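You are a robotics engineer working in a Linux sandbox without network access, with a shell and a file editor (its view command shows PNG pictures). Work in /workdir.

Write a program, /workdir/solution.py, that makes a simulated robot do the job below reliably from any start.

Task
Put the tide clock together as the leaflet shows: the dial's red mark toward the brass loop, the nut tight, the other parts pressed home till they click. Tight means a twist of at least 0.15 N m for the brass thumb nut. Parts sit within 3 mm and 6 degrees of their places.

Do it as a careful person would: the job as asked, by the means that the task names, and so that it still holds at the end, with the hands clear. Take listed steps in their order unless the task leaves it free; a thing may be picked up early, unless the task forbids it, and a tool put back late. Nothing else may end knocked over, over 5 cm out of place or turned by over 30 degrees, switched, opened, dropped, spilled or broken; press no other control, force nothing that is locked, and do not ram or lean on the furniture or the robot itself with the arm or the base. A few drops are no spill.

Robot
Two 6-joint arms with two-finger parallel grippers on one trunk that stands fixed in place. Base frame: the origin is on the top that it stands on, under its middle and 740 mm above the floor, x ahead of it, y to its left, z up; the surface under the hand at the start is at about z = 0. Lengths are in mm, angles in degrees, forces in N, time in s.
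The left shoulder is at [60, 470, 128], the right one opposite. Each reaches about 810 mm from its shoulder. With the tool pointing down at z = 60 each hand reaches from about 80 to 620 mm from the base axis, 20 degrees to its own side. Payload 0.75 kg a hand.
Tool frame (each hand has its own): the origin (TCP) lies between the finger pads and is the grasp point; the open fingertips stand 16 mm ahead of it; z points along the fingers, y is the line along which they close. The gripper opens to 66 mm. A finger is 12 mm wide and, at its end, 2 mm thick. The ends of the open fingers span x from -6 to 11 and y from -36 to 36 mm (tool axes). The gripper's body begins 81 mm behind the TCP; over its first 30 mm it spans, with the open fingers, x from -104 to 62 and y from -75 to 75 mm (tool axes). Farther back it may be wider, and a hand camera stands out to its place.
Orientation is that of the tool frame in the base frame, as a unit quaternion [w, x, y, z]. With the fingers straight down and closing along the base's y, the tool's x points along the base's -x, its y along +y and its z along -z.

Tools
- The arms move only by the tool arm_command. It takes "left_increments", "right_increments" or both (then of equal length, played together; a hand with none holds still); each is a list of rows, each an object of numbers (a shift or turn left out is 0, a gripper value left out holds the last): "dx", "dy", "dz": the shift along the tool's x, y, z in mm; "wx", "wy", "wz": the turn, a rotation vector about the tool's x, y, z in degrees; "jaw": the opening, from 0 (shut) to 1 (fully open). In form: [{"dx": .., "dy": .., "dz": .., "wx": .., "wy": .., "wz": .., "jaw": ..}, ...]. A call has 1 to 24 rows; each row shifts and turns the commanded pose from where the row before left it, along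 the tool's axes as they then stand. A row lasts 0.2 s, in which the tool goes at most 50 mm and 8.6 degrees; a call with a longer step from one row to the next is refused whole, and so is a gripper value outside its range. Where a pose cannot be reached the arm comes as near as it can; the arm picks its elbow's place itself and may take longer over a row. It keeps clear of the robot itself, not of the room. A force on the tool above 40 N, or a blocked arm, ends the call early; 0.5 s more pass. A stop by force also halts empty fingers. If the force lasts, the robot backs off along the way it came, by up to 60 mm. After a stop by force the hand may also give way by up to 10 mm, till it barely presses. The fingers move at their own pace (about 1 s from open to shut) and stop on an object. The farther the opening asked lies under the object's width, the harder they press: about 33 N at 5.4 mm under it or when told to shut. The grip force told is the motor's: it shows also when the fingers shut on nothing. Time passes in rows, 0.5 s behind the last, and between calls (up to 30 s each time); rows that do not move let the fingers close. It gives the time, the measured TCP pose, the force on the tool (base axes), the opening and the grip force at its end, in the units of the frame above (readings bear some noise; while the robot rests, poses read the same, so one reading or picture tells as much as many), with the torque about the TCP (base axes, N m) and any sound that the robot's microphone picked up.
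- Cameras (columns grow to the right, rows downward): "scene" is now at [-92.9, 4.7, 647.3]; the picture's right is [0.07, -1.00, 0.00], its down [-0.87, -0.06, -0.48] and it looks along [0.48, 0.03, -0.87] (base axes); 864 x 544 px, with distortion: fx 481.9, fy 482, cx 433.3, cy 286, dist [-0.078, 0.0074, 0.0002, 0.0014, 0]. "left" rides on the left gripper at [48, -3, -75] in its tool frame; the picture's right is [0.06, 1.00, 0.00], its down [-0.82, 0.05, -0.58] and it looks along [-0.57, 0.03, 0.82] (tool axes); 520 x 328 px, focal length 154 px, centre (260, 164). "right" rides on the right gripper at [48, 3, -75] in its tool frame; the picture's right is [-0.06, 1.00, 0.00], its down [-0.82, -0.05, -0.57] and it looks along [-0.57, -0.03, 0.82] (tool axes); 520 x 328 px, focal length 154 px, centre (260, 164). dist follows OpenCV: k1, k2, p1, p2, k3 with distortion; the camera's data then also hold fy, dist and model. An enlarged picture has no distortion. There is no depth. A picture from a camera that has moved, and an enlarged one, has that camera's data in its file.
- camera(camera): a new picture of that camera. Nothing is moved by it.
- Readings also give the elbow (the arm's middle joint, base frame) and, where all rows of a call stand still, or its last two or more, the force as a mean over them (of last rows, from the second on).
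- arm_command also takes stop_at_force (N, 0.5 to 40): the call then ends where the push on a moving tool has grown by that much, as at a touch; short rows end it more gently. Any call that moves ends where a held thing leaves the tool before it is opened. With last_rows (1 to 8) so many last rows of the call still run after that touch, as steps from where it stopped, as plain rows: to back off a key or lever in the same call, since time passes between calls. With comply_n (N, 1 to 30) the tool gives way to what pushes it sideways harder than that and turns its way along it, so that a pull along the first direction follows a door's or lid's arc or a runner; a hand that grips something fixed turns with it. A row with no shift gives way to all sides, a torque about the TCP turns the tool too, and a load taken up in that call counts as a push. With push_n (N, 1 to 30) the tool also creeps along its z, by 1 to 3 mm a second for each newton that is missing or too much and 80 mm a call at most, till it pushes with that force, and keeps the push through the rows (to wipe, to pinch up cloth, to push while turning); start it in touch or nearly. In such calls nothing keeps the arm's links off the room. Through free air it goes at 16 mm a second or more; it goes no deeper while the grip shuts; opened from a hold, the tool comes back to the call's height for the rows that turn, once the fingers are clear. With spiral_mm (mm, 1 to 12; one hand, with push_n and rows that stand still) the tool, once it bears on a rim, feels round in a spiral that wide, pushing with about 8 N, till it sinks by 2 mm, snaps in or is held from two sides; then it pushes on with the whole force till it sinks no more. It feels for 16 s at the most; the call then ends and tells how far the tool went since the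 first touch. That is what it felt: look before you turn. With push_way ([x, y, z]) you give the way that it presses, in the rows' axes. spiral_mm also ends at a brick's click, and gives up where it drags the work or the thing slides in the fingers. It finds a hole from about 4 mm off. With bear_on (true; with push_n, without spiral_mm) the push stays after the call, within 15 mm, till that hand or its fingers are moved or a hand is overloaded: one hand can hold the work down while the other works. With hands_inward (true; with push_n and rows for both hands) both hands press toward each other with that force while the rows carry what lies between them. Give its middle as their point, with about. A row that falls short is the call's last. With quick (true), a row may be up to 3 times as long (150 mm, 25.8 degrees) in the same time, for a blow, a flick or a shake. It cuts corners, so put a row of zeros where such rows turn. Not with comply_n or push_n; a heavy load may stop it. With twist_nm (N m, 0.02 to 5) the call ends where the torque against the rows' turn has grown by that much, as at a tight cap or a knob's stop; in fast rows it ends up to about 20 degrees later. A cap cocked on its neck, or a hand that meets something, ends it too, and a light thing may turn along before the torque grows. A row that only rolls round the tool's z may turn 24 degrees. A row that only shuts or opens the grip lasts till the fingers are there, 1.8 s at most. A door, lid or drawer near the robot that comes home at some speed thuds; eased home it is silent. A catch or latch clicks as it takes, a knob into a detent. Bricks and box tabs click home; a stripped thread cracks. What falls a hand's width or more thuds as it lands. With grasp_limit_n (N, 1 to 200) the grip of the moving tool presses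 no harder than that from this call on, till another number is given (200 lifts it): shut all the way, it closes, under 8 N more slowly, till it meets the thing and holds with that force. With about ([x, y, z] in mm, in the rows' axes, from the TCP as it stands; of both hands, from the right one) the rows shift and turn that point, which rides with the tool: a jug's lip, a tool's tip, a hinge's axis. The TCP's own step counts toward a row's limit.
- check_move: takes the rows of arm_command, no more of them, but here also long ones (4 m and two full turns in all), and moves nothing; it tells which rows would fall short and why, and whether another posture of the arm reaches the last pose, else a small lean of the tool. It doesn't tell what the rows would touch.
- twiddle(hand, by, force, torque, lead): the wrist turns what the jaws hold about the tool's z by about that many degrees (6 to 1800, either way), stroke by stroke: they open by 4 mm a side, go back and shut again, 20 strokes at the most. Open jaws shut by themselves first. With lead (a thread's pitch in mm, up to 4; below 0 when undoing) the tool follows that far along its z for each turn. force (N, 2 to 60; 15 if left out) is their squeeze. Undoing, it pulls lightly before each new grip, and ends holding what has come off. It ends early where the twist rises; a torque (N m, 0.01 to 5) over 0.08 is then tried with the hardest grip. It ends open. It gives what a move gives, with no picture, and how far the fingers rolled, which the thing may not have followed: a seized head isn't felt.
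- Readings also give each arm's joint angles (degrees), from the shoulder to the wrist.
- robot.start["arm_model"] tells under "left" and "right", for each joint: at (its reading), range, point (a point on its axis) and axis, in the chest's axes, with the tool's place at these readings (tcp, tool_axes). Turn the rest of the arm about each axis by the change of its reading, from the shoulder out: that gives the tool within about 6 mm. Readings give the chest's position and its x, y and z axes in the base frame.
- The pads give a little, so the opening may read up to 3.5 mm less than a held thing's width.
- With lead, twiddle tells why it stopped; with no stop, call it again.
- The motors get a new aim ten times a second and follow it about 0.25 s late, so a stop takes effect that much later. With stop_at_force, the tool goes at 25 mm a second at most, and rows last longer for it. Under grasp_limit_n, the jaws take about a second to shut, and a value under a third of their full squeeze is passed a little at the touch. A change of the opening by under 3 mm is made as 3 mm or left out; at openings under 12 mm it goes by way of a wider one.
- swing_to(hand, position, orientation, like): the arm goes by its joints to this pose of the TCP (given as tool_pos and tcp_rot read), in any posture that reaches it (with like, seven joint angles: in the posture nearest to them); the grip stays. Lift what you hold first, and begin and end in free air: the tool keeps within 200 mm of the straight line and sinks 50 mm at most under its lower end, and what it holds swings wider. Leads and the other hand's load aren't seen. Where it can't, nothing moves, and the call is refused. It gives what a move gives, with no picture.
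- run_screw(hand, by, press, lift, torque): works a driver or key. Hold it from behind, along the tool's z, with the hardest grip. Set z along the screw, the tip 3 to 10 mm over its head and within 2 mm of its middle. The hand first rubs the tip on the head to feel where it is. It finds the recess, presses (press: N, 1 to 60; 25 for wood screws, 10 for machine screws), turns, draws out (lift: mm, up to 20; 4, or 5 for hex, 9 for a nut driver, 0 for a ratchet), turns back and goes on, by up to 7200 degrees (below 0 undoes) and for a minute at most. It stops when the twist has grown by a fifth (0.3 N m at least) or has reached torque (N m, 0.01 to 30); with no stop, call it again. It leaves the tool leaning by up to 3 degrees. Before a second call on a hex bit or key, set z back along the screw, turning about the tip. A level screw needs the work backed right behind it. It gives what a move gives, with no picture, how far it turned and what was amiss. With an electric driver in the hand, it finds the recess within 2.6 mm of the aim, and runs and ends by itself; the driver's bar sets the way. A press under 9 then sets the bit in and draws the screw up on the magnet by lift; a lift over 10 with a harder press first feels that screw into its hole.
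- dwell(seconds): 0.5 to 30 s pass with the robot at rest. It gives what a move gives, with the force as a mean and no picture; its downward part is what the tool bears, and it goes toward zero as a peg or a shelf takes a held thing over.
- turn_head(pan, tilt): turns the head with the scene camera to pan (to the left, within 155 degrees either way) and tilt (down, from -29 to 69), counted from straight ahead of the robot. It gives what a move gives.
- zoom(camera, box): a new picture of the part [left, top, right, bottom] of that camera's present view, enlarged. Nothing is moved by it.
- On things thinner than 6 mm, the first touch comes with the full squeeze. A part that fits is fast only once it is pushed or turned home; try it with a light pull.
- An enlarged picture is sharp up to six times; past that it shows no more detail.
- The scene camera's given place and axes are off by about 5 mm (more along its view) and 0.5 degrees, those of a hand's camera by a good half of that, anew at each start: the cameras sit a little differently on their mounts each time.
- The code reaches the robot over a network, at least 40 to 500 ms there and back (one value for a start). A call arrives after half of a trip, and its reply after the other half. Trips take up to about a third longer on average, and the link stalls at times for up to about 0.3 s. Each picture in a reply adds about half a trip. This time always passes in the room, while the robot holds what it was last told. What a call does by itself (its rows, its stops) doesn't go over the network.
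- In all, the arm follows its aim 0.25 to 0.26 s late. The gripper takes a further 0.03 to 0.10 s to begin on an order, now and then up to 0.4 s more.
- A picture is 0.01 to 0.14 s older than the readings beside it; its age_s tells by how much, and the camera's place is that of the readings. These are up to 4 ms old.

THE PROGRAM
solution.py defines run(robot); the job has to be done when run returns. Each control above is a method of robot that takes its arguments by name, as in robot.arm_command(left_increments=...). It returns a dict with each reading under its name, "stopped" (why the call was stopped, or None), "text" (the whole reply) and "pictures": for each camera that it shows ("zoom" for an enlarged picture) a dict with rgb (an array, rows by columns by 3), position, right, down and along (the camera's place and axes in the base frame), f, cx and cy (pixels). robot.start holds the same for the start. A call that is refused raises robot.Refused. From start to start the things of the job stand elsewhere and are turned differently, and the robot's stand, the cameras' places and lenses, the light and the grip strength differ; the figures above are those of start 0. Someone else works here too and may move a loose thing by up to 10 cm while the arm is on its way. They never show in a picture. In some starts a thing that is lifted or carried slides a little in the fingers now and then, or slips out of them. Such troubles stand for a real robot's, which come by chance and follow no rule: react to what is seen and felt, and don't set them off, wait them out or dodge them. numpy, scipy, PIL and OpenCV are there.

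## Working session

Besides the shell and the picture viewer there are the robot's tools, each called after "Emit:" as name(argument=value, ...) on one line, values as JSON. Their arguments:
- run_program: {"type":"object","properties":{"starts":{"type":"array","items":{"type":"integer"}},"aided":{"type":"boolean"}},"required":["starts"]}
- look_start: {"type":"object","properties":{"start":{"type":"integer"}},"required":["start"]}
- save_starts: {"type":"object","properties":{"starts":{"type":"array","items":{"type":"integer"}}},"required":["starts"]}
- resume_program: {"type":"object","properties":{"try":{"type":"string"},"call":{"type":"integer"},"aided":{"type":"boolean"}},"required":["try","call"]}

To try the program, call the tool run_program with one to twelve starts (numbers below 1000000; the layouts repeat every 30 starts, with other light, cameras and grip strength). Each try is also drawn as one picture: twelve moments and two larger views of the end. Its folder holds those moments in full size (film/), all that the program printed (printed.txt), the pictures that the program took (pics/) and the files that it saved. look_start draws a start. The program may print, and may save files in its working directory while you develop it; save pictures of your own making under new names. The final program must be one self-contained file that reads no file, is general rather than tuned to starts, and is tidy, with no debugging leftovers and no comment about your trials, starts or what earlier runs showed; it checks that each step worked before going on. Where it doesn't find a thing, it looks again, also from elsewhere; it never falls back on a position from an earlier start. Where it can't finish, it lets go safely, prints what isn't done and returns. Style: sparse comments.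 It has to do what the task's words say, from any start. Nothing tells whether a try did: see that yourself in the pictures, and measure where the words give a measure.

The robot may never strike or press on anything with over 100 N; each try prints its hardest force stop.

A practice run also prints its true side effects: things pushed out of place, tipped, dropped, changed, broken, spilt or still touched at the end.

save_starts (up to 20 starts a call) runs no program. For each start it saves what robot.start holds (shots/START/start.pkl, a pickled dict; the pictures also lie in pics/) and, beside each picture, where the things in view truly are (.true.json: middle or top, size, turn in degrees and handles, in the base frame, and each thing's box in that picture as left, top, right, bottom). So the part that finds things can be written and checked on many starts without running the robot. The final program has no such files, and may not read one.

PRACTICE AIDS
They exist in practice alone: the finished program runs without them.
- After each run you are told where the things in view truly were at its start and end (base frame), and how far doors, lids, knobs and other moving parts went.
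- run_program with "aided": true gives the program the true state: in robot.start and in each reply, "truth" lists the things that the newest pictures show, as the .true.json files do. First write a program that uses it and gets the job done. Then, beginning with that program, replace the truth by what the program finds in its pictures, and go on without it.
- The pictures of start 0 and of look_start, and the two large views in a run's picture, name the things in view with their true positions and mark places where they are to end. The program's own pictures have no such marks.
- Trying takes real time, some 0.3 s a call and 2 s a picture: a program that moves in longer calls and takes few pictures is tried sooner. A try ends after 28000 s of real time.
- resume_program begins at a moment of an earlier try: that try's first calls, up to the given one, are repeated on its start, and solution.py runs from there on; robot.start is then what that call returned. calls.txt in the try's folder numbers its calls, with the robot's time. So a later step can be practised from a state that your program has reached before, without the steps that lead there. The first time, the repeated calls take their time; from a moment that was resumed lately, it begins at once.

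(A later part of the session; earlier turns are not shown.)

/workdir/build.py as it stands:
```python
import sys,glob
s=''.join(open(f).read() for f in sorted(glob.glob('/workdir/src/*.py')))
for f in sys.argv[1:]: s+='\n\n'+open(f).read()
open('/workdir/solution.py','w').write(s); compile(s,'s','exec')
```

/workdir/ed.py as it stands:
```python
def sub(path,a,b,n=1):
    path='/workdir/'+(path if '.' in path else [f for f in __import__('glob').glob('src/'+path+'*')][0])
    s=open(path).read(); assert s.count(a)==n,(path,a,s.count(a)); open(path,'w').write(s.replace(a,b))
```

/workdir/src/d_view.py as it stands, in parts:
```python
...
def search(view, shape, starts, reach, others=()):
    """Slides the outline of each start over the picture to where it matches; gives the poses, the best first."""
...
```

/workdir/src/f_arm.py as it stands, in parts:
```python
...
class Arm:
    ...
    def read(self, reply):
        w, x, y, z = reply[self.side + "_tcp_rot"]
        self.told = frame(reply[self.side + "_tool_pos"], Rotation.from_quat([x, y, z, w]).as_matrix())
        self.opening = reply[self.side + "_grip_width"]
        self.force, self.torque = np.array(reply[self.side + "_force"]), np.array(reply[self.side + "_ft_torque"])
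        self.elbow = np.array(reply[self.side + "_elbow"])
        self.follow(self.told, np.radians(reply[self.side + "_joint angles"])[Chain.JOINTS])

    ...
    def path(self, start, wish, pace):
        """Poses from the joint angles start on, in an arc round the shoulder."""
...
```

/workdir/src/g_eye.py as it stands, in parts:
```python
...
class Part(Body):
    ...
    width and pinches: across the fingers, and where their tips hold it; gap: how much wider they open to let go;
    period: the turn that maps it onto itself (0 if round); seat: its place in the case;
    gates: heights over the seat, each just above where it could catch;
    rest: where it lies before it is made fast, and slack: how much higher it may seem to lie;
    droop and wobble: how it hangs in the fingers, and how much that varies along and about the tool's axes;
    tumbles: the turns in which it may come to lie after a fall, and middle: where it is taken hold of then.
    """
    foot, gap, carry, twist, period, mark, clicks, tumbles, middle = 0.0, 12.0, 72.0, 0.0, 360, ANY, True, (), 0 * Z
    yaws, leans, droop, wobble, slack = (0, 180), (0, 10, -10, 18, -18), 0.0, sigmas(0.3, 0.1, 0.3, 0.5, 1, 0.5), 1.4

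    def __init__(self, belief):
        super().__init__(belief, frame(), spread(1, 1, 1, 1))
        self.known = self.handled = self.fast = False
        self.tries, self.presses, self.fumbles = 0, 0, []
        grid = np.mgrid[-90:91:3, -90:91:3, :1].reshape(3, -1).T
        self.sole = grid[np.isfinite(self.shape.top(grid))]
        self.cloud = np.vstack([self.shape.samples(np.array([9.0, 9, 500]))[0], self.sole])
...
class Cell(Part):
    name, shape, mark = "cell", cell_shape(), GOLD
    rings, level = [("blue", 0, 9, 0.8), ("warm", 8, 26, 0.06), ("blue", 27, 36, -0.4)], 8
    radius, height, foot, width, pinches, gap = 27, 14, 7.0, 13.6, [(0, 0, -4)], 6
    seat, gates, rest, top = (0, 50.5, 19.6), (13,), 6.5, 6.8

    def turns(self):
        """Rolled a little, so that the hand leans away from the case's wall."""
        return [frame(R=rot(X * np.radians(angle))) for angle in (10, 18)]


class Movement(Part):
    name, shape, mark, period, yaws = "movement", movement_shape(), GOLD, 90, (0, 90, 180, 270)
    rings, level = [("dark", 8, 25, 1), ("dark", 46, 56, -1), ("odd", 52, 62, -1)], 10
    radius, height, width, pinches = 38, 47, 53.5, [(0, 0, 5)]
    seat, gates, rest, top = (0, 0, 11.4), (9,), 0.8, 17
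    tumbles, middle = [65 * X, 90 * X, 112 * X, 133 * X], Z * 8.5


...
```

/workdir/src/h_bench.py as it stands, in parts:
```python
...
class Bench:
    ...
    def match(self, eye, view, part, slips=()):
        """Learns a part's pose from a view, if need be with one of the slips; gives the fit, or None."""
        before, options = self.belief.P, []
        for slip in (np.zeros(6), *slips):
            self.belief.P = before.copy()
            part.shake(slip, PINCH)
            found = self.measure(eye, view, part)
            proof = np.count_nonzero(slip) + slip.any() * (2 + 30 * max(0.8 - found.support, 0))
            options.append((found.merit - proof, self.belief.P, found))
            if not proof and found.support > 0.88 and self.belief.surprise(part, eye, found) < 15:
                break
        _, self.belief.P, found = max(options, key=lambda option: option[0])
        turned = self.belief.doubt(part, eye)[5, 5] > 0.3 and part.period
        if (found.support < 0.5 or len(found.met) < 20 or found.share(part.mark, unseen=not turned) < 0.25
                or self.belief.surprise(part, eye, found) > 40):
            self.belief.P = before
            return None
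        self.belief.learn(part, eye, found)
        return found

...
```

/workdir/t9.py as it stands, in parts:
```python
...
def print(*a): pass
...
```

```bash
cd /workdir && grep -v "step\|CHECK\|probe" runs/038_start77/log.txt | cut -c1-170 | head -70
```

```text
===== movement 3
  ## locate movement call 107 t 147
  ## survey scene  movement call 108 t 147
    look 36 scene movement sup 0.77 mark -1.00 n 52 chi 0 [-0.7 -0.0 -0.8 | -0.1 1.0 -0.2] at [392.4  39.6  37.1] 99.4 tilt 94   TRUE [423.  41.   3.] 11.0 106
  ## locate case call 116 t 147
    look 37 scene case sup 0.96 mark 0.94 n 310 chi 0 [-0.0 -0.0 -0.0 | 0.0 0.0 0.0] at [390.8  42.8   0. ] -93.5 tilt 0   TRUE [391.  39.   0.] -94.0 0
  ## bring movement call 117 t 147
    plan movement [392.  40.] -> [134.  -1.] cost 0.4 left lean 0 0 twists [-57, -5] span 497
  ## pick left movement  call 117 t 147
    look 38 left movement sup 0.45 mark 0.00 n 67 chi 10 [1.7 -1.2 -2.5 | -0.0 -0.1 0.2] at [394.1  38.4  34.6] 99.5 tilt 94  BAD TRUE [423.  41.   3.] 11.0 106
    look 39 left movement sup 0.92 mark -1.00 n 72 chi 10 [9.1 2.1 3.2 | -1.8 12.1 0.6] at [401.6  41.7  40.3] 100.4 tilt 107   TRUE [423.  41.   3.] 11.0 106
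    look 40 left movement sup 0.92 mark -1.00 n 83 chi 2 [-0.4 -0.6 0.5 | 0.0 0.0 -0.0] at [401.1  41.1  40.8] 100.4 tilt 107   TRUE [423.  41.   3.] 11.0 106
    grasp movement 52.8 [-0.1 -0.3 0.6 | 0.4 0.1 0.2]
    look 41 left movement sup 0.93 mark -1.00 n 45 chi 2 [0.5 0.5 -0.0 | -0.3 0.3 0.1] at [400.1  42.8  51.9] 100.9 tilt 107   TRUE [421.  43.  14.] 10.0 106
    held True [-0.5 0.3 -0.1 | 0.3 0.3 -0.0] w 52.8
  ## set_down left movement  call 141 t 207
    look 42 left movement sup 0.98 mark -1.00 n 47 chi 1 [-0.1 0.1 0.2 | -0.4 -0.1 -0.0] at [141.4  10.2 101.4] 20.6 tilt 93   TRUE [149. -14.  73.] -87.0 93
    held True [0.1 -0.1 -0.2 | 0.0 -0.4 0.0] w 52.8
===== movement 4
  ## locate movement call 156 t 234
  ## survey scene  movement call 157 t 234
    look 48 scene movement sup 0.91 mark 0.90 n 98 chi 0 [0.0 -0.1 -0.3 | -0.0 -0.0 0.0] at [139.7  11.   25.7] 20.3 tilt 91   TRUE [147. -13.   0.] -70.0 90
  ## locate case call 159 t 234
    look 49 scene case sup 0.94 mark 0.94 n 374 chi 0 [0.0 0.0 0.0 | 0.0 0.0 0.0] at [390.9  42.7   0. ] -93.5 tilt 0   TRUE [391.  39.   0.] -94.0 0
  ## bring movement call 160 t 234
    plan movement [140.  11.] -> [162.   1.] cost 2.3 right lean 48 36 twists [-116, -43] span 572
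  ## pick right movement  call 160 t 234
  ## gauge right call 160 t 234
    look 50 right rim sup 0.99 mark 0.99 n 159 chi 1 [2.9 -6.9 -0.7 | -1.5 -1.0 0.8] at [ 406.  -179.4   -0.7] 0.8 tilt 2   TRUE [ 403. -176.    0.] 171.0 0
    look 51 right rim sup 0.99 mark 0.99 n 161 chi 1 [-0.4 0.5 0.1 | 0.1 0.1 -0.5] at [ 402.3 -172.2    0.1] -0.4 tilt 0   TRUE [ 403. -176.    0.] 171.0 0
    look 52 right rim sup 0.97 mark 0.97 n 150 chi 1 [-0.1 0.4 -0.2 | 0.1 -0.1 -0.7] at [ 402.4 -172.3   -0.2] -0.6 tilt 0   TRUE [ 403. -176.    0.] 171.0 0
    look 53 right movement sup 0.90 mark 0.63 n 72 chi 7 [-1.3 0.6 -1.4 | -0.4 -0.1 -0.3] at [137.8  11.6  24.3] 19.8 tilt 91   TRUE [147. -13.   0.] -70.0 90
    look 54 right movement sup 0.97 mark 0.96 n 104 chi 5 [0.8 0.1 0.5 | -0.1 -0.1 -0.1] at [139.8  11.1  25.7] 20.3 tilt 91   TRUE [147. -13.   0.] -70.0 90
    grasp movement 52.8 [-0.1 1.3 0.7 | -0.8 0.2 0.1]
    look 55 right movement sup 0.92 mark 0.93 n 87 chi 0 [0.0 -0.0 0.2 | -0.1 -0.1 -0.2] at [139.3  11.1  40.8] 20.4 tilt 91   TRUE [148. -13.  14.] -99.0 90
    held True [-0.1 -0.0 -0.1 | 0.2 0.2 0.1] w 52.8
  ## set_down right movement  call 181 t 277
    look 56 right movement sup 0.93 mark 0.89 n 87 chi 0 [0.0 -0.0 -0.0 | -0.1 -0.3 -0.0] at [160.4   1.7  71.4] 40.5 tilt 7   TRUE [164.  -2.  70.] 130.0 6
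    held True [0.0 -0.0 0.0 | 0.1 0.3 0.1] w 52.8
===== movement 5
  ## locate movement call 196 t 306
  ## survey scene  movement call 197 t 306
    look 62 scene movement sup 0.90 mark 0.64 n 106 chi 0 [0.2 -0.0 -0.3 | 0.1 0.0 0.0] at [165.    0.9  -1.6] 38.7 tilt 0   TRUE [165.  -2.   0.] 129.0 0
  ## locate case call 199 t 306
    look 63 scene case sup 0.93 mark 0.94 n 374 chi 0 [0.0 0.0 0.0 | 0.0 0.0 0.0] at [390.3  42.6   0. ] -93.6 tilt 0   TRUE [391.  39.   0.] -94.0 0
  ## bring movement call 200 t 306
    plan movement [165.   1.] -> [390.  43.] cost 0.2 left lean 0 0 twists [-21, -44] span 555
  ## pick left movement  call 200 t 306
    look 64 left movement sup 0.81 mark 0.79 n 106 chi 2 [-1.0 0.2 1.6 | -0.1 0.3 -0.0] at [164.    1.1  -0. ] 38.7 tilt 0   TRUE [165.  -2.   0.] 129.0 0
    look 65 left movement sup 0.89 mark 0.79 n 106 chi 2 [0.3 -0.0 0.3 | -0.1 0.0 -0.0] at [164.7   0.9   0.2] 38.7 tilt 0   TRUE [165.  -2.   0.] 129.0 0
    grasp movement 52.8 [-0.2 0.0 0.5 | 0.8 0.3 -0.0]
    look 66 left movement sup 0.81 mark 0.79 n 93 chi 1 [-0.4 0.6 -0.1 | 0.7 0.4 0.2] at [163.2   1.8   9.6] 39.0 tilt 1   TRUE [164.  -1.  10.] 129.0 1
    held True [0.7 0.0 0.1 | -0.1 0.8 -0.2] w 52.8
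  ## insert left movement call 215 t 333
  ## approach left movement call 215 t 333
    look 67 left case sup 0.93 mark 0.94 n 197 chi 1 [0.2 -0.4 -0.1 | -0.1 -0.1 -0.0] at [390.6  42.2  -0.1] -93.6 tilt 0   TRUE [391.  39.   0.] -94.0 0
    look 68 left movement sup 0.81 mark 0.86 n 93 chi 1 [0.1 0.1 -0.2 | 0.3 -0.2 0.0] at [387.   43.1  74.3] 86.6 tilt 0   TRUE [387.  39.  74.] 176.0 0
    held True [-0.1 0.1 0.2 | -0.3 -0.2 -0.0] w 52.8
    look 69 left case sup 0.89 mark 0.81 n 148 chi 14 [0.0 -0.6 1.0 | -0.0 -0.0 0.0] at [390.4  41.8   1. ] -93.6 tilt 0   TRUE [391.  39.   0.] -94.0 0
    look 70 left movement sup 0.68 mark 0.71 n 93 chi 1 [-0.3 0.1 -0.2 | 0.1 0.3 0.2] at [389.1  38.4  26. ] 86.2 tilt 1   TRUE [390.  35.  25.] 176.0 1
    held True [0.3 0.0 0.1 | -0.0 0.3 -0.2] w 52.8
    look 71 left case sup 0.87 mark 0.93 n 149 chi 3 [0.0 0.5 -0.3 | 0.0 0.0 -0.0] at [390.5  42.6  -0.3] -93.6 tilt 0   TRUE [391.  39.   0.] -94.0 0
    look 72 left movement sup 0.67 mark 0.54 n 92 chi 2 [3.2 -0.1 -1.7 | -0.3 -3.5 -0.3] at [394.7  41.8  14.7] 86.2 tilt 3 slip6  TRUE [392.  38.  17.] 176.0 1
    held True [-3.2 0.1 1.7 | 0.1 -3.5 0.3] w 52.8
    look 73 left case sup 0.90 mark 0.90 n 167 chi 1 [0.1 -0.3 -0.2 | -0.0 -0.0 -0.0] at [390.6  42.1  -0.2] -93.7 tilt 0   TRUE [391.  39.   0.] -94.0 0
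    look 74 left movement sup 0.55 mark 0.54 n 87 chi 7 [-0.2 0.2 0.6 | -0.1 1.3 -0.4] at [390.1  43.   15.2] 85.9 tilt 2   TRUE [389.  39.  16.] 176.0 3
    held True [0.3 0.2 -0.5 | 0.1 1.3 0.4] w 52.8
    >> 272 arm_command heard: snap
  ## release left movement call 272 t 412
  ## withdraw left movement call 274 t 414
```

```bash
cd /workdir && sed -n '/## insert right hand/,/hand: the hand doesn/p' runs/035_start63/log.txt | cut -c1-140 | awk 'NR<42 || /look|held/' | head -75
```

```text
  ## insert right hand call 391 t 470
  ## approach right hand call 391 t 470
    look 108 right dial sup 0.95 mark 0.83 n 114 chi 2 [-1.9 0.0 -0.4 | 0.1 0.1 0.2] at [326.8  91.2  28.6] -81.2 tilt 0  
    look 109 right case sup 0.94 mark -1.00 n 50 chi 0 [-0.0 -0.0 -0.0 | -0.0 0.0 0.0] at [328.   91.4  -0. ] -81.4 tilt 0  
    look 110 right hand sup 0.73 mark 0.73 n 74 chi 1 [-0.1 0.0 0.2 | 0.0 0.1 -0.2] at [332.4  90.7  69.8] -81.6 tilt 1  
    held True [0.0 -0.1 -0.1 | -0.0 -0.1 0.2] w 13.5
    look 111 right dial sup 0.97 mark 0.90 n 118 chi 1 [0.2 0.0 0.1 | 0.0 0.0 -0.1] at [328.8  91.   29.1] -81.2 tilt 0  
    look 112 right case sup 1.00 mark -1.00 n 37 chi 0 [-0.0 -0.0 -0.0 | -0.0 0.0 0.0] at [328.2  91.4   0. ] -81.5 tilt 0  
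    look 113 right hand sup 0.76 mark 0.76 n 74 chi 1 [-0.0 0.1 0.2 | 0.2 0.0 -0.2] at [326.7  91.5  60.6] -81.6 tilt 1  
    held True [0.1 -0.1 -0.1 | 0.1 0.1 0.2] w 13.5
      step 401 r [-0.5 0.0 1.6 | -0.3 -0.1 0.1] z 61.9 F [0.  1.3 0.2]
      step 402 r [-0.9 -0.1 1.1 | -0.2 0.1 -0.1] z 61.4 F [-0.9 -2.4  0.2]
      step 403 r [-0.6 1.4 1.4 | 0.1 -0.0 0.1] z 61.7 F [0.4 2.4 1. ]
      step 404 r [-1.2 -0.7 -2.1 | -0.4 0.3 0.0] z 58.2 F [1.2 5.6 1.4]
      step 405 r [-1.0 -0.9 -1.7 | -0.4 0.3 -0.1] z 58.6 F [ 0.6  1.7 -2.4]
      step 406 r [-0.6 -0.3 -1.2 | -0.2 0.1 -0.2] z 59.1 F [ 1.1  2.2 -0.8]
      step 407 r [0.1 -0.0 0.2 | -0.1 -0.2 0.0] z 56.8 F [-0.4 -0.9  0.3]
      step 408 r [-0.4 -0.4 1.8 | -0.1 0.1 -0.2] z 56.1 F [-0.1 -2.1  0.9]
      step 409 r [-0.2 -0.5 -0.3 | -0.3 0.2 -0.2] z 53.3 F [-1.6 -4.1  0.3]
      step 410 r [0.0 -0.4 1.9 | -0.6 0.1 -0.3] z 52.7 F [-3.2 -7.8  2.6]
      step 411 r [0.5 0.1 2.5 | -0.3 0.0 -0.1] z 52.7 F [-1.4 -1.2  8.8]
      step 412 r [0.5 0.2 2.5 | -0.3 -0.2 -0.0] z 52.7 F [-2.3 -0.4  9.3]
      step 414 r [-0.1 -0.0 -2.3 | 0.2 -0.1 0.1] z 53.0 F [2.9 6.4 1.3]
    look 114 right dial sup 0.99 mark 0.97 n 114 chi 0 [0.1 -0.2 0.1 | -0.0 -0.0 0.0] at [328.8  90.8  29. ] -81.2 tilt 0  
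    look 115 right case sup 1.00 mark -1.00 n 36 chi 1 [0.0 -0.0 -0.0 | -0.0 -0.0 -0.1] at [328.2  91.3  -0. ] -81.6 tilt 0  
    look 116 right hand sup 0.77 mark 0.77 n 73 chi 0 [0.0 -0.0 0.1 | -0.1 0.2 -0.1] at [328.6  91.8  53. ] -81.5 tilt 0  
    held True [0.0 0.0 -0.1 | -0.0 -0.2 0.1] w 13.5
      step 417 r [-0.7 -0.6 -2.2 | -0.1 0.0 -0.3] z 53.0 F [3.3 8.1 0.7]
      step 418 r [-0.2 -0.8 -1.9 | -0.2 -0.1 0.0] z 53.3 F [ 1.3  4.3 -0.2]
      step 419 r [-0.6 -0.7 -1.7 | -0.1 0.0 0.0] z 53.5 F [ 0.4  0.1 -0.8]
      step 420 r [-0.1 0.0 -1.6 | 0.4 -0.1 -0.2] z 53.6 F [2.  6.9 0.3]
      step 421 r [-0.2 -1.0 -1.1 | 0.1 -0.4 -0.2] z 54.1 F [ 1.5  3.4 -1.1]
      step 422 r [-0.4 -0.9 -1.0 | -0.0 -0.3 -0.2] z 54.2 F [ 0.3  0.  -2.3]
      step 423 r [-0.1 -0.2 1.3 | 0.1 -0.4 -0.3] z 56.5 F [-1.4 -4.1  0. ]
      step 424 r [0.0 0.2 1.5 | 0.2 -0.3 -0.2] z 56.7 F [-1.8 -3.6  1. ]
      step 425 r [0.3 0.2 1.4 | 0.2 -0.4 -0.2] z 56.6 F [-0.4 -1.9  2. ]
      step 426 r [-0.1 0.7 0.1 | 0.4 -0.1 -0.2] z 55.3 F [-2.  -5.2  1.4]
      step 427 r [0.3 0.6 1.2 | 0.4 -0.2 -0.1] z 54.1 F [-0.9 -1.2  1.5]
      step 428 r [0.2 0.2 1.3 | 0.2 -0.2 -0.2] z 52.8 F [-2.  -5.   1.9]
      step 429 r [0.3 0.3 2.5 | 0.2 -0.3 -0.1] z 52.9 F [-1.6 -2.6  3.8]
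      step 430 r [0.2 0.4 2.4 | 0.0 -0.2 -0.2] z 52.7 F [-3.5 -7.5  5.5]
    look 117 right dial sup 0.98 mark 0.93 n 114 chi 0 [-0.2 0.1 -0.0 | -0.0 0.0 0.1] at [328.6  91.   28.9] -81.2 tilt 0  
    look 118 right case sup 1.00 mark -1.00 n 37 chi 1 [-0.0 -0.0 -0.1 | -0.0 0.0 -0.0] at [328.1  91.3  -0. ] -81.5 tilt 0  
    look 119 right hand sup 0.78 mark 0.78 n 73 chi 1 [0.1 0.0 0.3 | 0.3 -0.6 -0.2] at [328.3  91.8  53.3] -82.0 tilt 1  
    held True [0.2 0.0 -0.2 | -0.1 0.6 0.1] w 13.5
    look 120 right dial sup 0.98 mark 0.93 n 115 chi 3 [-0.2 -0.1 -0.4 | -0.0 0.0 0.1] at [328.4  90.9  28.6] -81.1 tilt 0  
    look 121 right case sup 1.00 mark -1.00 n 37 chi 1 [-0.0 -0.0 -0.1 | -0.0 0.0 -0.1] at [327.9  91.3  -0.1] -81.5 tilt 0  
    look 122 right hand sup 0.73 mark 0.73 n 73 chi 1 [0.0 0.1 0.2 | 0.0 0.1 -0.1] at [327.9  91.2  55.1] -81.9 tilt 0  
    held True [0.1 -0.0 -0.2 | 0.0 -0.0 0.1] w 13.5
    look 123 right dial sup 0.98 mark 0.93 n 113 chi 24 [0.9 1.6 0.2 | 0.0 -0.1 -0.2] at [329.4  92.5  29.1] -81.3 tilt 0  
    look 124 right case sup 1.00 mark -1.00 n 37 chi 2 [0.1 0.1 0.0 | 0.0 -0.0 -0.0] at [328.6  92.6   0. ] -81.6 tilt 0  
    look 125 right hand sup 0.77 mark 0.77 n 73 chi 0 [0.0 -0.0 0.0 | 0.0 -0.0 -0.1] at [328.9  92.9  53.5] -81.7 tilt 0  
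    held True [0.0 0.0 -0.0 | -0.0 0.0 0.1] w 13.5
    look 126 right dial sup 0.98 mark 0.93 n 114 chi 7 [-1.0 -0.4 -0.1 | 0.0 0.0 -0.1] at [328.2  91.7  28.9] -81.4 tilt 0  
    look 127 right case sup 0.97 mark -1.00 n 38 chi 1 [-0.0 -0.0 -0.1 | -0.0 0.0 -0.1] at [327.9  92.2  -0.1] -81.8 tilt 0  
    look 128 right hand sup 0.75 mark 0.75 n 73 chi 0 [0.0 -0.0 -0.0 | -0.0 -0.1 -0.2] at [327.8  92.   53.8] -82.0 tilt 1  
    held True [0.0 0.0 0.0 | -0.2 0.1 0.2] w 13.5
    look 129 right dial sup 0.98 mark 0.93 n 113 chi 1 [-0.2 0.2 0.1 | 0.0 -0.0 0.2] at [328.3  92.   29.1] -81.2 tilt 0  
    look 130 right case sup 1.00 mark -1.00 n 36 chi 0 [-0.0 0.0 -0.0 | -0.0 0.0 -0.0] at [327.8  92.4  -0. ] -81.6 tilt 0  
    look 131 right hand sup 0.77 mark 0.77 n 73 chi 0 [-0.0 0.0 -0.0 | -0.0 0.0 -0.1] at [327.7  92.6  54.2] -82.0 tilt 0  
    held True [-0.0 -0.0 0.0 | -0.1 -0.0 0.0] w 13.5
    look 132 right dial sup 0.99 mark 0.97 n 114 chi 5 [0.1 0.8 0.0 | 0.0 -0.0 -0.1] at [328.5  92.7  29. ] -81.3 tilt 0  
    look 133 right case sup 1.00 mark -1.00 n 37 chi 1 [-0.0 0.1 -0.0 | 0.0 0.0 -0.1] at [327.9  93.   -0. ] -81.7 tilt 0  
    look 134 right hand sup 0.75 mark 0.75 n 71 chi 0 [-0.1 -0.0 0.1 | -0.0 0.0 -0.1] at [327.9  93.4  53.6] -81.7 tilt 0  
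    held True [-0.0 -0.0 -0.1 | -0.0 -0.0 0.1] w 13.5
```

```bash
cd /workdir && cat > st4.py <<'E'
import sys,glob,re,os,collections
import numpy as np
SEAT=dict(cell=19.6,movement=11.4,dial=28.8,nut=41.1,hand=50.3,rim=36)
ok=collections.defaultdict(list);bad=collections.defaultdict(list)
for d in sorted(sum((glob.glob(p) for p in sys.argv[1:]),[])):
    f=d+'/log.txt' if os.path.exists(d+'/log.txt') else d+'/printed.txt'
    cur=None;zs=[]
    for l in open(f):
        m=re.search(r'## insert (\w+) (\w+)',l)
        if m: cur=m.group(2);zs=[];continue
        if not cur: continue
        if l.strip().startswith('step') and 'load' not in l: zs.append((int(l.split()[1]),float(re.search(r' z (\S+)',l).group(1))))
        elif l.strip().startswith('look') and len(zs)>1 and zs[-1][0]-zs[-2][0]==2: bad[cur].append((round(zs[-2][1]-SEAT[cur],1),d[5:8]+'_'+d[14:])); zs=[]
        elif re.search(r'## (screw|release|align)|load',l):
            if zs: ok[cur].append(round(zs[-1][1]-SEAT[cur],1))
            cur=None
        elif '=====' in l: cur=None
for p in SEAT:
    print(p,'OK',np.percentile(ok[p],[0,10,50,90,100]).round(1),len(ok[p])); print('   caught',' '.join('%s(%s)'%b for b in bad[p]))
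E
python3 st4.py 'runs/029_*' 'runs/031_*' 'runs/033_*' 'runs/035_*'
```

```text
cell OK [2.6 3.7 5.2 5.6 6.1] 36
   caught 
movement OK [-0.2  0.4  0.8  1.4 34.9] 36
   caught 7.0(029_15) 7.0(029_15) 6.8(029_15) 7.0(029_15) 6.8(029_15) 6.6(029_15) 6.7(029_15) 6.4(029_15) 5.5(029_15) 8.5(031_9) 5.1(035_68) 5.0(035_68) 4.7(035_68)
dial OK [-0.2  0.   0.3  0.6  1. ] 36
   caught 3.5(035_74)
nut OK [0.5 7.5 7.9 8.3 8.5] 36
   caught 
hand OK [-2.2  0.3  1.4  2.1  2.3] 34
   caught 3.5(031_1) 3.4(033_47) 3.1(033_47) 2.4(033_47) 2.6(033_47) 2.5(033_47) 2.6(033_47) 2.6(033_47) 2.6(033_47) 2.4(035_63) 2.4(035_63) 2.8(035_63) 3.1(035_63) 3.0(035_63) 3.1(035_63) 3.0(035_63)
rim OK [-2.1 -1.4  0.2  1.2  2.4] 34
   caught 3.5(029_10) 3.7(029_10) 2.8(029_10) 4.6(029_2) 3.0(029_2) 2.6(029_2) 2.8(029_2) 2.4(029_2)
```

```bash
cd /workdir && python3 - <<'E'
exec(open('ed.py').read())
sub('h_','''            proof = np.count_nonzero(slip) + slip.any() * (2 + 30 * max(0.8 - found.support, 0))
''','''            # A slip has to be borne out the more, the poorer the fit is, and most so if it is sideways.
            proof = np.count_nonzero(slip) + slip.any() * (2 + (30 + 20 * slip[0]) * max(0.8 - found.support, 0))
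''')
sub('g_','''0.5, 1, 0.5), 1.4''','''0.5, 1, 0.5), 3.5''')
sub('g_','''    seat, gates, rest, top = (0, 50.5, 19.6), (13,), 6.5, 6.8''','''    seat, gates, rest, slack, top = (0, 50.5, 19.6), (13,), 6.5, 1.6, 6.8''')
sub('g_','''    seat, gates, rest, top = (0, 0, 11.4), (9,), 0.8, 17''','''    seat, gates, rest, slack, top = (0, 0, 11.4), (9,), 0.8, 2.2, 17''')
E
grep -n "slack" src/*.py; python3 build.py dbg.py
```

```text
src/g_eye.py:74:    rest: where it lies before it is made fast, and slack: how much higher it may seem to lie;
src/g_eye.py:79:    yaws, leans, droop, wobble, slack = (0, 180), (0, 10, -10, 18, -18), 0.0, sigmas(0.3, 0.1, 0.3, 0.5, 1, 0.5), 3.5
src/g_eye.py:150:    seat, gates, rest, slack, top = (0, 50.5, 19.6), (13,), 6.5, 1.6, 6.8
src/g_eye.py:161:    seat, gates, rest, slack, top = (0, 0, 11.4), (9,), 0.8, 2.2, 17
src/g_eye.py:205:    droop, wobble, slack = 3.7, sigmas(0.4, 0.15, 1.2, 1.5, 1.2, 1.5), 2.8
src/i_job.py:220:                if height > max(floor, part.rest) + part.slack and not self.link.clicks:
```

Emit:
run_program(starts=[91,94,96,97,99,100,103,105,107,108,98,104])

```text
start 91: the program ran to its end; ended at 695 s after 519 calls; force stops 0; side effects: none; picture: runs/039_start91/film.png
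truly, at the start (base frame, mm): tide clock case middle [397.0, 29.0, 21.0], turned -84.0 degrees; tide dial middle [421.0, 236.0, 6.0], turned -87.0 degrees; clock cell middle [212.0, 41.0, 7.0], turned -95.0 degrees; clock movement middle [204.0, 126.0, 23.0], turned -161.0 degrees; brass thumb nut middle [82.0, 247.0, 4.0], turned 74.0 degrees; red clock hand middle [161.0, -167.0, 6.0], turned -77.0 degrees; blue clock rim middle [397.0, -216.0, 9.0], turned -86.0 degrees; cell cradle middle [255.0, -115.0, 7.0], turned -90.0 degrees; leaflet middle [626.0, 49.0, 133.0], turned -88.0 degrees; green hopper middle [455.0, -375.0, 25.0], turned -90.0 degrees; white sleeve middle [360.0, -390.0, 11.0], turned -90.0 degrees; grounds tray middle [260.0, -409.0, 19.0], turned -180.0 degrees; cone burr middle [370.0, -470.0, 13.0], turned -90.0 degrees; ring burr middle [460.0, -470.0, 10.0], turned -90.0 degrees
truly, at the end (base frame, mm): tide clock case middle [392.0, 33.0, 21.0], turned -85.0 degrees; tide dial middle [377.0, 32.0, 35.0], turned -85.0 degrees; brass thumb nut middle [377.0, 32.0, 45.0], turned -166.0 degrees; red clock hand middle [396.0, 33.0, 57.0], turned -85.0 degrees; blue clock rim middle [377.0, 32.0, 45.0], turned -92.0 degrees; grounds tray middle [260.0, -409.0, 19.0], turned -180.0 degrees; white sleeve middle [360.0, -390.0, 11.0], turned -90.0 degrees; cell cradle middle [255.0, -115.0, 7.0], turned -90.0 degrees; cone burr middle [370.0, -470.0, 13.0], turned -90.0 degrees; green hopper middle [455.0, -375.0, 25.0], turned -90.0 degrees; ring burr middle [460.0, -470.0, 10.0], turned -90.0 degrees; table mill box middle [420.0, -590.0, 95.0], turned -90.0 degrees
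undone []

start 94: the program ran to its end; ended at 687 s after 516 calls; force stops 0; side effects: none; picture: runs/039_start94/film.png
truly, at the start (base frame, mm): tide clock case middle [343.0, 142.0, 21.0], turned -105.0 degrees; tide dial middle [261.0, 505.0, 6.0], turned -48.0 degrees; clock cell middle [276.0, 358.0, 7.0], turned -88.0 degrees; clock movement middle [350.0, 347.0, 23.0], turned 108.0 degrees; brass thumb nut middle [111.0, 271.0, 4.0], turned 174.0 degrees; red clock hand middle [118.0, 32.0, 6.0], turned 166.0 degrees; blue clock rim middle [343.0, -116.0, 9.0], turned 89.0 degrees; table mill box middle [370.0, -490.0, 95.0], turned -90.0 degrees; ring burr middle [410.0, -370.0, 10.0], turned -90.0 degrees; leaflet middle [589.0, -490.0, 133.0], turned -90.0 degrees; cone burr middle [320.0, -370.0, 13.0], turned -90.0 degrees; green hopper middle [405.0, -275.0, 25.0], turned -90.0 degrees; black crank middle [330.0, -653.0, 11.0], turned -90.0 degrees; white sleeve middle [310.0, -290.0, 11.0], turned -90.0 degrees; grounds tray middle [210.0, -309.0, 19.0], turned -180.0 degrees
truly, at the end (base frame, mm): tide clock case middle [344.0, 143.0, 21.0], turned -105.0 degrees; tide dial middle [330.0, 147.0, 35.0], turned -105.0 degrees; clock cell middle [378.0, 134.0, 21.0], turned -105.0 degrees; clock movement middle [330.0, 147.0, 35.0], turned 75.0 degrees; brass thumb nut middle [330.0, 147.0, 45.0], turned -65.0 degrees; red clock hand middle [348.0, 142.0, 57.0], turned -105.0 degrees; blue clock rim middle [330.0, 147.0, 45.0], turned 82.0 degrees; grounds tray middle [210.0, -309.0, 19.0], turned -180.0 degrees; white sleeve middle [310.0, -290.0, 11.0], turned -90.0 degrees; cone burr middle [320.0, -370.0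, 13.0], turned -90.0 degrees; green hopper middle [405.0, -275.0, 25.0], turned -90.0 degrees; table mill box middle [370.0, -490.0, 95.0], turned -90.0 degrees; ring burr middle [410.0, -370.0, 10.0], turned -90.0 degrees; cell cradle middle [205.0, -15.0, 7.0], turned -90.0 degrees
undone []

start 96: the program ran to its end; ended at 762 s after 569 calls; force stops 0; side effects: none; picture: runs/039_start96/film.png
truly, at the start (base frame, mm): tide clock case middle [402.0, 28.0, 21.0], turned -91.0 degrees; tide dial middle [338.0, 226.0, 6.0], turned -95.0 degrees; clock cell middle [194.0, -143.0, 7.0], turned 37.0 degrees; clock movement middle [229.0, -9.0, 23.0], turned 111.0 degrees; brass thumb nut middle [134.0, 253.0, 4.0], turned 28.0 degrees; red clock hand middle [236.0, -240.0, 6.0], turned 150.0 degrees; blue clock rim middle [402.0, -194.0, 9.0], turned -95.0 degrees; cell cradle middle [255.0, -115.0, 7.0], turned -90.0 degrees; white sleeve middle [360.0, -390.0, 11.0], turned -90.0 degrees; green hopper middle [455.0, -375.0, 25.0], turned -90.0 degrees; grounds tray middle [260.0, -409.0, 19.0], turned -180.0 degrees; leaflet middle [639.0, 20.0, 133.0], turned -90.0 degrees; cone burr middle [370.0, -470.0, 13.0], turned -90.0 degrees; ring burr middle [460.0, -470.0, 10.0], turned -90.0 degrees
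truly, at the end (base frame, mm): tide clock case middle [400.0, 34.0, 21.0], turned -86.0 degrees; tide dial middle [386.0, 32.0, 35.0], turned -86.0 degrees; clock movement middle [385.0, 33.0, 35.0], turned 94.0 degrees; brass thumb nut middle [385.0, 33.0, 45.0], turned 152.0 degrees; red clock hand middle [404.0, 34.0, 57.0], turned -86.0 degrees; blue clock rim middle [385.0, 33.0, 45.0], turned -102.0 degrees; grounds tray middle [260.0, -409.0, 19.0], turned -180.0 degrees; white sleeve middle [360.0, -390.0, 11.0], turned -90.0 degrees; cell cradle middle [255.0, -115.0, 7.0], turned -90.0 degrees; cone burr middle [370.0, -470.0, 13.0], turned -90.0 degrees; green hopper middle [455.0, -375.0, 25.0], turned -90.0 degrees; ring burr middle [460.0, -470.0, 10.0], turned -90.0 degrees; table mill box middle [420.0, -590.0, 95.0], turned -90.0 degrees
undone []

start 97: the program ran to its end; ended at 613 s after 518 calls; force stops 0; side effects: none; picture: runs/039_start97/film.png
truly, at the start (base frame, mm): tide clock case middle [361.0, 85.0, 21.0], turned -94.0 degrees; tide dial middle [335.0, 306.0, 6.0], turned -140.0 degrees; clock cell middle [158.0, 34.0, 7.0], turned -124.0 degrees; clock movement middle [131.0, 199.0, 23.0], turned -166.0 degrees; brass thumb nut middle [81.0, 105.0, 4.0], turned -92.0 degrees; red clock hand middle [66.0, -83.0, 6.0], turned 98.0 degrees; blue clock rim middle [374.0, -148.0, 9.0], turned -87.0 degrees; cell cradle middle [205.0, -65.0, 7.0], turned -90.0 degrees; green hopper middle [405.0, -325.0, 25.0], turned -90.0 degrees; white sleeve middle [310.0, -340.0, 11.0], turned -90.0 degrees; leaflet middle [589.0, 70.0, 133.0], turned -90.0 degrees; grounds tray middle [210.0, -359.0, 19.0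], turned -180.0 degrees; cone burr middle [320.0, -420.0, 13.0], turned -90.0 degrees; ring burr middle [410.0, -420.0, 10.0], turned -90.0 degrees
truly, at the end (base frame, mm): tide clock case middle [360.0, 88.0, 21.0], turned -94.0 degrees; tide dial middle [345.0, 88.0, 35.0], turned -95.0 degrees; brass thumb nut middle [345.0, 89.0, 45.0], turned 22.0 degrees; red clock hand middle [364.0, 88.0, 57.0], turned -94.0 degrees; blue clock rim middle [345.0, 89.0, 45.0], turned -101.0 degrees; grounds tray middle [210.0, -359.0, 19.0], turned -180.0 degrees; white sleeve middle [310.0, -340.0, 11.0], turned -90.0 degrees; cone burr middle [320.0, -420.0, 13.0], turned -90.0 degrees; green hopper middle [405.0, -325.0, 25.0], turned -90.0 degrees; ring burr middle [410.0, -420.0, 10.0], turned -90.0 degrees; cell cradle middle [205.0, -65.0, 7.0], turned -90.0 degrees; table mill box middle [370.0, -540.0, 95.0], turned -90.0 degrees
undone []

start 99: the program ran to its end; ended at 727 s after 508 calls; force stops 0; side effects: none; picture: runs/039_start99/film.png
truly, at the start (base frame, mm): tide clock case middle [373.0, 153.0, 21.0], turned -16.0 degrees; tide dial middle [373.0, 387.0, 6.0], turned 61.0 degrees; clock cell middle [162.0, 47.0, 7.0], turned -109.0 degrees; clock movement middle [157.0, 256.0, 23.0], turned 138.0 degrees; brass thumb nut middle [228.0, 74.0, 4.0], turned -28.0 degrees; red clock hand middle [128.0, -46.0, 6.0], turned 53.0 degrees; blue clock rim middle [403.0, -111.0, 9.0], turned -172.0 degrees; cell cradle middle [255.0, -15.0, 7.0], turned -90.0 degrees; leaflet middle [622.0, 112.0, 133.0], turned -90.0 degrees; green hopper middle [455.0, -275.0, 25.0], turned -90.0 degrees; white sleeve middle [360.0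, -290.0, 11.0], turned -90.0 degrees; grounds tray middle [260.0, -309.0, 19.0], turned -180.0 degrees; cone burr middle [370.0, -370.0, 13.0], turned -90.0 degrees; ring burr middle [460.0, -370.0, 10.0], turned -90.0 degrees
truly, at the end (base frame, mm): tide clock case middle [367.0, 158.0, 21.0], turned -17.0 degrees; tide dial middle [363.0, 144.0, 35.0], turned -17.0 degrees; brass thumb nut middle [363.0, 143.0, 45.0], turned 85.0 degrees; red clock hand middle [368.0, 161.0, 57.0], turned -17.0 degrees; blue clock rim middle [363.0, 143.0, 45.0], turned -169.0 degrees; grounds tray middle [260.0, -309.0, 19.0], turned -180.0 degrees; white sleeve middle [360.0, -290.0, 11.0], turned -90.0 degrees; cone burr middle [370.0, -370.0, 13.0], turned -90.0 degrees; green hopper middle [455.0, -275.0, 25.0], turned -90.0 degrees; table mill box middle [420.0, -490.0, 95.0], turned -90.0 degrees; ring burr middle [460.0, -370.0, 10.0], turned -90.0 degrees; cell cradle middle [255.0, -15.0, 7.0], turned -90.0 degrees
undone []

start 100: the program ran to its end; ended at 877 s after 550 calls; force stops 0; side effects: none; picture: runs/039_start100/film.png
truly, at the start (base frame, mm): tide clock case middle [412.0, 14.0, 21.0], turned -95.0 degrees; tide dial middle [389.0, 299.0, 6.0], turned -155.0 degrees; clock cell middle [211.0, -35.0, 7.0], turned 105.0 degrees; clock movement middle [235.0, 68.0, 23.0], turned -44.0 degrees; brass thumb nut middle [229.0, 187.0, 4.0], turned -53.0 degrees; red clock hand middle [253.0, -208.0, 6.0], turned 96.0 degrees; blue clock rim middle [403.0, -197.0, 9.0], turned -87.0 degrees; cell cradle middle [255.0, -115.0, 7.0], turned -90.0 degrees; leaflet middle [639.0, 20.0, 133.0], turned -90.0 degrees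; white sleeve middle [360.0, -390.0, 11.0], turned -90.0 degrees; green hopper middle [455.0, -375.0, 25.0], turned -90.0 degrees; grounds tray middle [260.0, -409.0, 19.0], turned -180.0 degrees; cone burr middle [370.0, -470.0, 13.0], turned -90.0 degrees; ring burr middle [460.0, -470.0, 10.0], turned -90.0 degrees
truly, at the end (base frame, mm): tide clock case middle [407.0, 18.0, 21.0], turned -96.0 degrees; tide dial middle [392.0, 19.0, 35.0], turned -96.0 degrees; clock movement middle [392.0, 20.0, 35.0], turned -96.0 degrees; brass thumb nut middle [392.0, 20.0, 45.0], turned 44.0 degrees; red clock hand middle [411.0, 18.0, 57.0], turned -96.0 degrees; blue clock rim middle [392.0, 20.0, 45.0], turned -84.0 degrees; grounds tray middle [260.0, -409.0, 19.0], turned -180.0 degrees; white sleeve middle [360.0, -390.0, 11.0], turned -90.0 degrees; cell cradle middle [255.0, -115.0, 7.0], turned -90.0 degrees; cone burr middle [370.0, -470.0, 13.0], turned -90.0 degrees; green hopper middle [455.0, -375.0, 25.0], turned -90.0 degrees; ring burr middle [460.0, -470.0, 10.0], turned -90.0 degrees; table mill box middle [420.0, -590.0, 95.0], turned -90.0 degrees
undone []

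start 103: the program ran to its end; ended at 844 s after 514 calls; force stops 0; side effects: none; picture: runs/039_start103/film.png
truly, at the start (base frame, mm): tide clock case middle [348.0, 100.0, 21.0], turned -93.0 degrees; tide dial middle [300.0, 341.0, 6.0], turned -114.0 degrees; clock cell middle [219.0, -199.0, 7.0], turned 80.0 degrees; clock movement middle [115.0, 320.0, 23.0], turned 103.0 degrees; brass thumb nut middle [155.0, 41.0, 4.0], turned 9.0 degrees; red clock hand middle [155.0, 195.0, 6.0], turned -59.0 degrees; blue clock rim middle [344.0, -154.0, 9.0], turned -90.0 degrees; cell cradle middle [205.0, -65.0, 7.0], turned -90.0 degrees; leaflet middle [566.0, 49.0, 133.0], turned -90.0 degrees; green hopper middle [405.0, -325.0, 25.0], turned -90.0 degrees; white sleeve middle [310.0, -340.0, 11.0], turned -90.0 degrees; grounds tray middle [210.0, -359.0, 19.0], turned -180.0 degrees; cone burr middle [320.0, -420.0, 13.0], turned -90.0 degrees; ring burr middle [410.0, -420.0, 10.0], turned -90.0 degrees; table mill box middle [370.0, -540.0, 95.0], turned -90.0 degrees
truly, at the end (base frame, mm): tide clock case middle [348.0, 100.0, 21.0], turned -93.0 degrees; tide dial middle [333.0, 101.0, 35.0], turned -93.0 degrees; brass thumb nut middle [333.0, 101.0, 45.0], turned 144.0 degrees; red clock hand middle [352.0, 100.0, 57.0], turned -93.0 degrees; blue clock rim middle [333.0, 101.0, 45.0], turned -104.0 degrees; grounds tray middle [210.0, -359.0, 19.0], turned -180.0 degrees; white sleeve middle [310.0, -340.0, 11.0], turned -90.0 degrees; cone burr middle [320.0, -420.0, 13.0], turned -90.0 degrees; green hopper middle [405.0, -325.0, 25.0], turned -90.0 degrees; ring burr middle [410.0, -420.0, 10.0], turned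 -90.0 degrees; cell cradle middle [205.0, -65.0, 7.0], turned -90.0 degrees; table mill box middle [370.0, -540.0, 95.0], turned -90.0 degrees
undone []

start 105: the program ran to its end; ended at 250 s after 199 calls; force stops 0; side effects: none; picture: runs/039_start105/film.png
truly, at the start (base frame, mm): tide clock case middle [345.0, 91.0, 21.0], turned -94.0 degrees; tide dial middle [358.0, 368.0, 6.0], turned 135.0 degrees; clock cell middle [169.0, 19.0, 7.0], turned 108.0 degrees; clock movement middle [88.0, 313.0, 23.0], turned -86.0 degrees; brass thumb nut middle [134.0, 114.0, 4.0], turned -27.0 degrees; red clock hand middle [102.0, -54.0, 6.0], turned 40.0 degrees; blue clock rim middle [369.0, -135.0, 9.0], turned 10.0 degrees; cell cradle middle [205.0, -65.0, 7.0], turned -90.0 degrees; leaflet middle [589.0, 70.0, 133.0], turned -90.0 degrees; green hopper middle [405.0, -325.0, 25.0], turned -90.0 degrees; white sleeve middle [310.0, -340.0, 11.0], turned -90.0 degrees; grounds tray middle [210.0, -359.0, 19.0], turned -180.0 degrees; cone burr middle [320.0, -420.0, 13.0], turned -90.0 degrees; ring burr middle [410.0, -420.0, 10.0], turned -90.0 degrees
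truly, at the end (base frame, mm): tide clock case middle [345.0, 91.0, 21.0], turned -94.0 degrees; tide dial middle [358.0, 368.0, 6.0], turned 135.0 degrees; clock cell middle [380.0, 88.0, 21.0], turned -94.0 degrees; clock movement middle [88.0, 313.0, 23.0], turned -86.0 degrees; brass thumb nut middle [134.0, 114.0, 4.0], turned -27.0 degrees; red clock hand middle [102.0, -54.0, 6.0], turned 40.0 degrees; blue clock rim middle [369.0, -135.0, 9.0], turned 10.0 degrees; grounds tray middle [210.0, -359.0, 19.0], turned -180.0 degrees; white sleeve middle [310.0, -340.0, 11.0], turned -90.0 degrees; cone burr middle [320.0, -420.0, 13.0], turned -90.0 degrees; green hopper middle [405.0, -325.0, 25.0], turned -90.0 degrees; ring burr middle [410.0, -420.0, 10.0], turned -90.0 degrees; cell cradle middle [205.0, -65.0, 7.0], turned -90.0 degrees; table mill box middle [370.0, -540.0, 95.0], turned -90.0 degrees
undone ['movement', 'dial', 'nut', 'hand', 'rim']

start 107: the program ran to its end; ended at 623 s after 532 calls; force stops 0; side effects: none; picture: runs/039_start107/film.png
truly, at the start (base frame, mm): tide clock case middle [406.0, 38.0, 21.0], turned -94.0 degrees; tide dial middle [430.0, 244.0, 6.0], turned -92.0 degrees; clock cell middle [183.0, -93.0, 7.0], turned -50.0 degrees; clock movement middle [267.0, 246.0, 23.0], turned 129.0 degrees; brass thumb nut middle [257.0, 96.0, 4.0], turned 66.0 degrees; red clock hand middle [180.0, -190.0, 6.0], turned 176.0 degrees; blue clock rim middle [403.0, -176.0, 9.0], turned 171.0 degrees; cell cradle middle [255.0, -115.0, 7.0], turned -90.0 degrees; white sleeve middle [360.0, -390.0, 11.0], turned -90.0 degrees; leaflet middle [631.0, 10.0, 133.0], turned -88.0 degrees; green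 hopper middle [455.0, -375.0, 25.0], turned -90.0 degrees; grounds tray middle [260.0, -409.0, 19.0], turned -180.0 degrees; cone burr middle [370.0, -470.0, 13.0], turned -90.0 degrees; ring burr middle [460.0, -470.0, 10.0], turned -90.0 degrees
truly, at the end (base frame, mm): tide clock case middle [403.0, 39.0, 21.0], turned -93.0 degrees; tide dial middle [388.0, 40.0, 35.0], turned -93.0 degrees; clock movement middle [388.0, 40.0, 35.0], turned 177.0 degrees; brass thumb nut middle [388.0, 40.0, 45.0], turned 168.0 degrees; red clock hand middle [407.0, 39.0, 57.0], turned -93.0 degrees; blue clock rim middle [388.0, 40.0, 45.0], turned 158.0 degrees; grounds tray middle [260.0, -409.0, 19.0], turned -180.0 degrees; white sleeve middle [360.0, -390.0, 11.0], turned -90.0 degrees; cell cradle middle [255.0, -115.0, 7.0], turned -90.0 degrees; cone burr middle [370.0, -470.0, 13.0], turned -90.0 degrees; green hopper middle [455.0, -375.0, 25.0], turned -90.0 degrees; ring burr middle [460.0, -470.0, 10.0], turned -90.0 degrees; table mill box middle [420.0, -590.0, 95.0], turned -90.0 degrees
undone []

start 108: the program ran to its end; ended at 680 s after 548 calls; force stops 0; side effects: none; picture: runs/039_start108/film.png
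truly, at the start (base frame, mm): tide clock case middle [368.0, 81.0, 21.0], turned -94.0 degrees; tide dial middle [420.0, 270.0, 6.0], turned -90.0 degrees; clock cell middle [197.0, -95.0, 7.0], turned 174.0 degrees; clock movement middle [192.0, 171.0, 23.0], turned -82.0 degrees; brass thumb nut middle [444.0, 386.0, 4.0], turned -18.0 degrees; red clock hand middle [137.0, 38.0, 6.0], turned 141.0 degrees; blue clock rim middle [394.0, -115.0, 9.0], turned -89.0 degrees; cell cradle middle [255.0, -65.0, 7.0], turned -90.0 degrees; leaflet middle [622.0, 92.0, 133.0], turned -93.0 degrees; green hopper middle [455.0, -325.0, 25.0], turned -90.0 degrees; white sleeve middle [360.0, -340.0, 11.0], turned -90.0 degrees; grounds tray middle [260.0, -359.0, 19.0], turned -180.0 degrees; cone burr middle [370.0, -420.0, 13.0], turned -90.0 degrees; ring burr middle [460.0, -420.0, 10.0], turned -90.0 degrees
truly, at the end (base frame, mm): tide clock case middle [367.0, 82.0, 21.0], turned -92.0 degrees; tide dial middle [352.0, 83.0, 35.0], turned -92.0 degrees; clock cell middle [403.0, 81.0, 20.0], turned -91.0 degrees; clock movement middle [352.0, 82.0, 35.0], turned 179.0 degrees; brass thumb nut middle [352.0, 82.0, 45.0], turned 57.0 degrees; red clock hand middle [371.0, 82.0, 57.0], turned -91.0 degrees; blue clock rim middle [352.0, 82.0, 45.0], turned -81.0 degrees; grounds tray middle [260.0, -359.0, 19.0], turned -180.0 degrees; white sleeve middle [360.0, -340.0, 11.0], turned -90.0 degrees; cone burr middle [370.0, -420.0, 13.0], turned -90.0 degrees; green hopper middle [455.0, -325.0, 25.0], turned -90.0 degrees; cell cradle middle [255.0, -65.0, 7.0], turned -90.0 degrees; ring burr middle [460.0, -420.0, 10.0], turned -90.0 degrees; table mill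 box middle [420.0, -540.0, 95.0], turned -90.0 degrees
undone []

start 98: the program ran to its end; ended at 630 s after 526 calls; force stops 0; side effects: none; picture: runs/039_start98/film.png
truly, at the start (base frame, mm): tide clock case middle [335.0, 166.0, 21.0], turned -102.0 degrees; tide dial middle [386.0, 442.0, 6.0], turned -75.0 degrees; clock cell middle [150.0, 229.0, 7.0], turned -49.0 degrees; clock movement middle [230.0, 402.0, 23.0], turned -126.0 degrees; brass thumb nut middle [35.0, 288.0, 4.0], turned -162.0 degrees; red clock hand middle [100.0, 153.0, 6.0], turned -78.0 degrees; blue clock rim middle [335.0, -96.0, 9.0], turned -86.0 degrees; cell cradle middle [205.0, -15.0, 7.0], turned -90.0 degrees; leaflet middle [572.0, 73.0, 133.0], turned -88.0 degrees; green hopper middle [405.0, -275.0, 25.0], turned -90.0 degrees; white sleeve middle [310.0, -290.0, 11.0], turned -90.0 degrees; grounds tray middle [210.0, -309.0, 19.0], turned -180.0 degrees; cone burr middle [320.0, -370.0, 13.0], turned -90.0 degrees; ring burr middle [410.0, -370.0, 10.0], turned -90.0 degrees
truly, at the end (base frame, mm): tide clock case middle [334.0, 167.0, 21.0], turned -102.0 degrees; tide dial middle [320.0, 170.0, 35.0], turned -102.0 degrees; clock cell middle [369.0, 160.0, 21.0], turned -102.0 degrees; clock movement middle [320.0, 170.0, 35.0], turned -102.0 degrees; brass thumb nut middle [320.0, 170.0, 45.0], turned -17.0 degrees; red clock hand middle [338.0, 166.0, 57.0], turned -102.0 degrees; blue clock rim middle [320.0, 170.0, 45.0], turned -88.0 degrees; grounds tray middle [210.0, -309.0, 19.0], turned -180.0 degrees; white sleeve middle [310.0, -290.0, 11.0], turned -90.0 degrees; cone burr middle [320.0, -370.0, 13.0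], turned -90.0 degrees; green hopper middle [405.0, -275.0, 25.0], turned -90.0 degrees; table mill box middle [370.0, -490.0, 95.0], turned -90.0 degrees; ring burr middle [410.0, -370.0, 10.0], turned -90.0 degrees; cell cradle middle [205.0, -15.0, 7.0], turned -90.0 degrees
undone []

start 104: the program ran to its end; ended at 642 s after 544 calls; force stops 0; side effects: none; picture: runs/039_start104/film.png
truly, at the start (base frame, mm): tide clock case middle [408.0, 17.0, 21.0], turned -91.0 degrees; tide dial middle [348.0, 351.0, 6.0], turned 18.0 degrees; clock cell middle [314.0, 162.0, 7.0], turned 3.0 degrees; clock movement middle [234.0, -23.0, 23.0], turned -94.0 degrees; brass thumb nut middle [177.0, 352.0, 4.0], turned 6.0 degrees; red clock hand middle [149.0, -220.0, 6.0], turned 104.0 degrees; blue clock rim middle [415.0, -184.0, 9.0], turned -86.0 degrees; cell cradle middle [255.0, -115.0, 7.0], turned -90.0 degrees; leaflet middle [626.0, 34.0, 133.0], turned -91.0 degrees; green hopper middle [455.0, -375.0, 25.0], turned -90.0 degrees; white sleeve middle [360.0, -390.0, 11.0], turned -90.0 degrees; grounds tray middle [260.0, -409.0, 19.0], turned -180.0 degrees
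truly, at the end (base frame, mm): tide clock case middle [405.0, 20.0, 21.0], turned -91.0 degrees; tide dial middle [390.0, 22.0, 35.0], turned -91.0 degrees; clock cell middle [441.0, 19.0, 21.0], turned -91.0 degrees; brass thumb nut middle [390.0, 21.0, 45.0], turned 120.0 degrees; red clock hand middle [409.0, 20.0, 57.0], turned -91.0 degrees; blue clock rim middle [390.0, 21.0, 45.0], turned -97.0 degrees; grounds tray middle [260.0, -409.0, 19.0], turned -180.0 degrees; white sleeve middle [360.0, -390.0, 11.0], turned -90.0 degrees; cell cradle middle [255.0, -115.0, 7.0], turned -90.0 degrees; cone burr middle [370.0, -470.0, 13.0], turned -90.0 degrees; green hopper middle [455.0, -375.0, 25.0], turned -90.0 degrees; ring burr middle [460.0, -470.0, 10.0], turned -90.0 degrees; table mill box middle [420.0, -590.0, 95.0], turned -90.0 degrees
undone []
```

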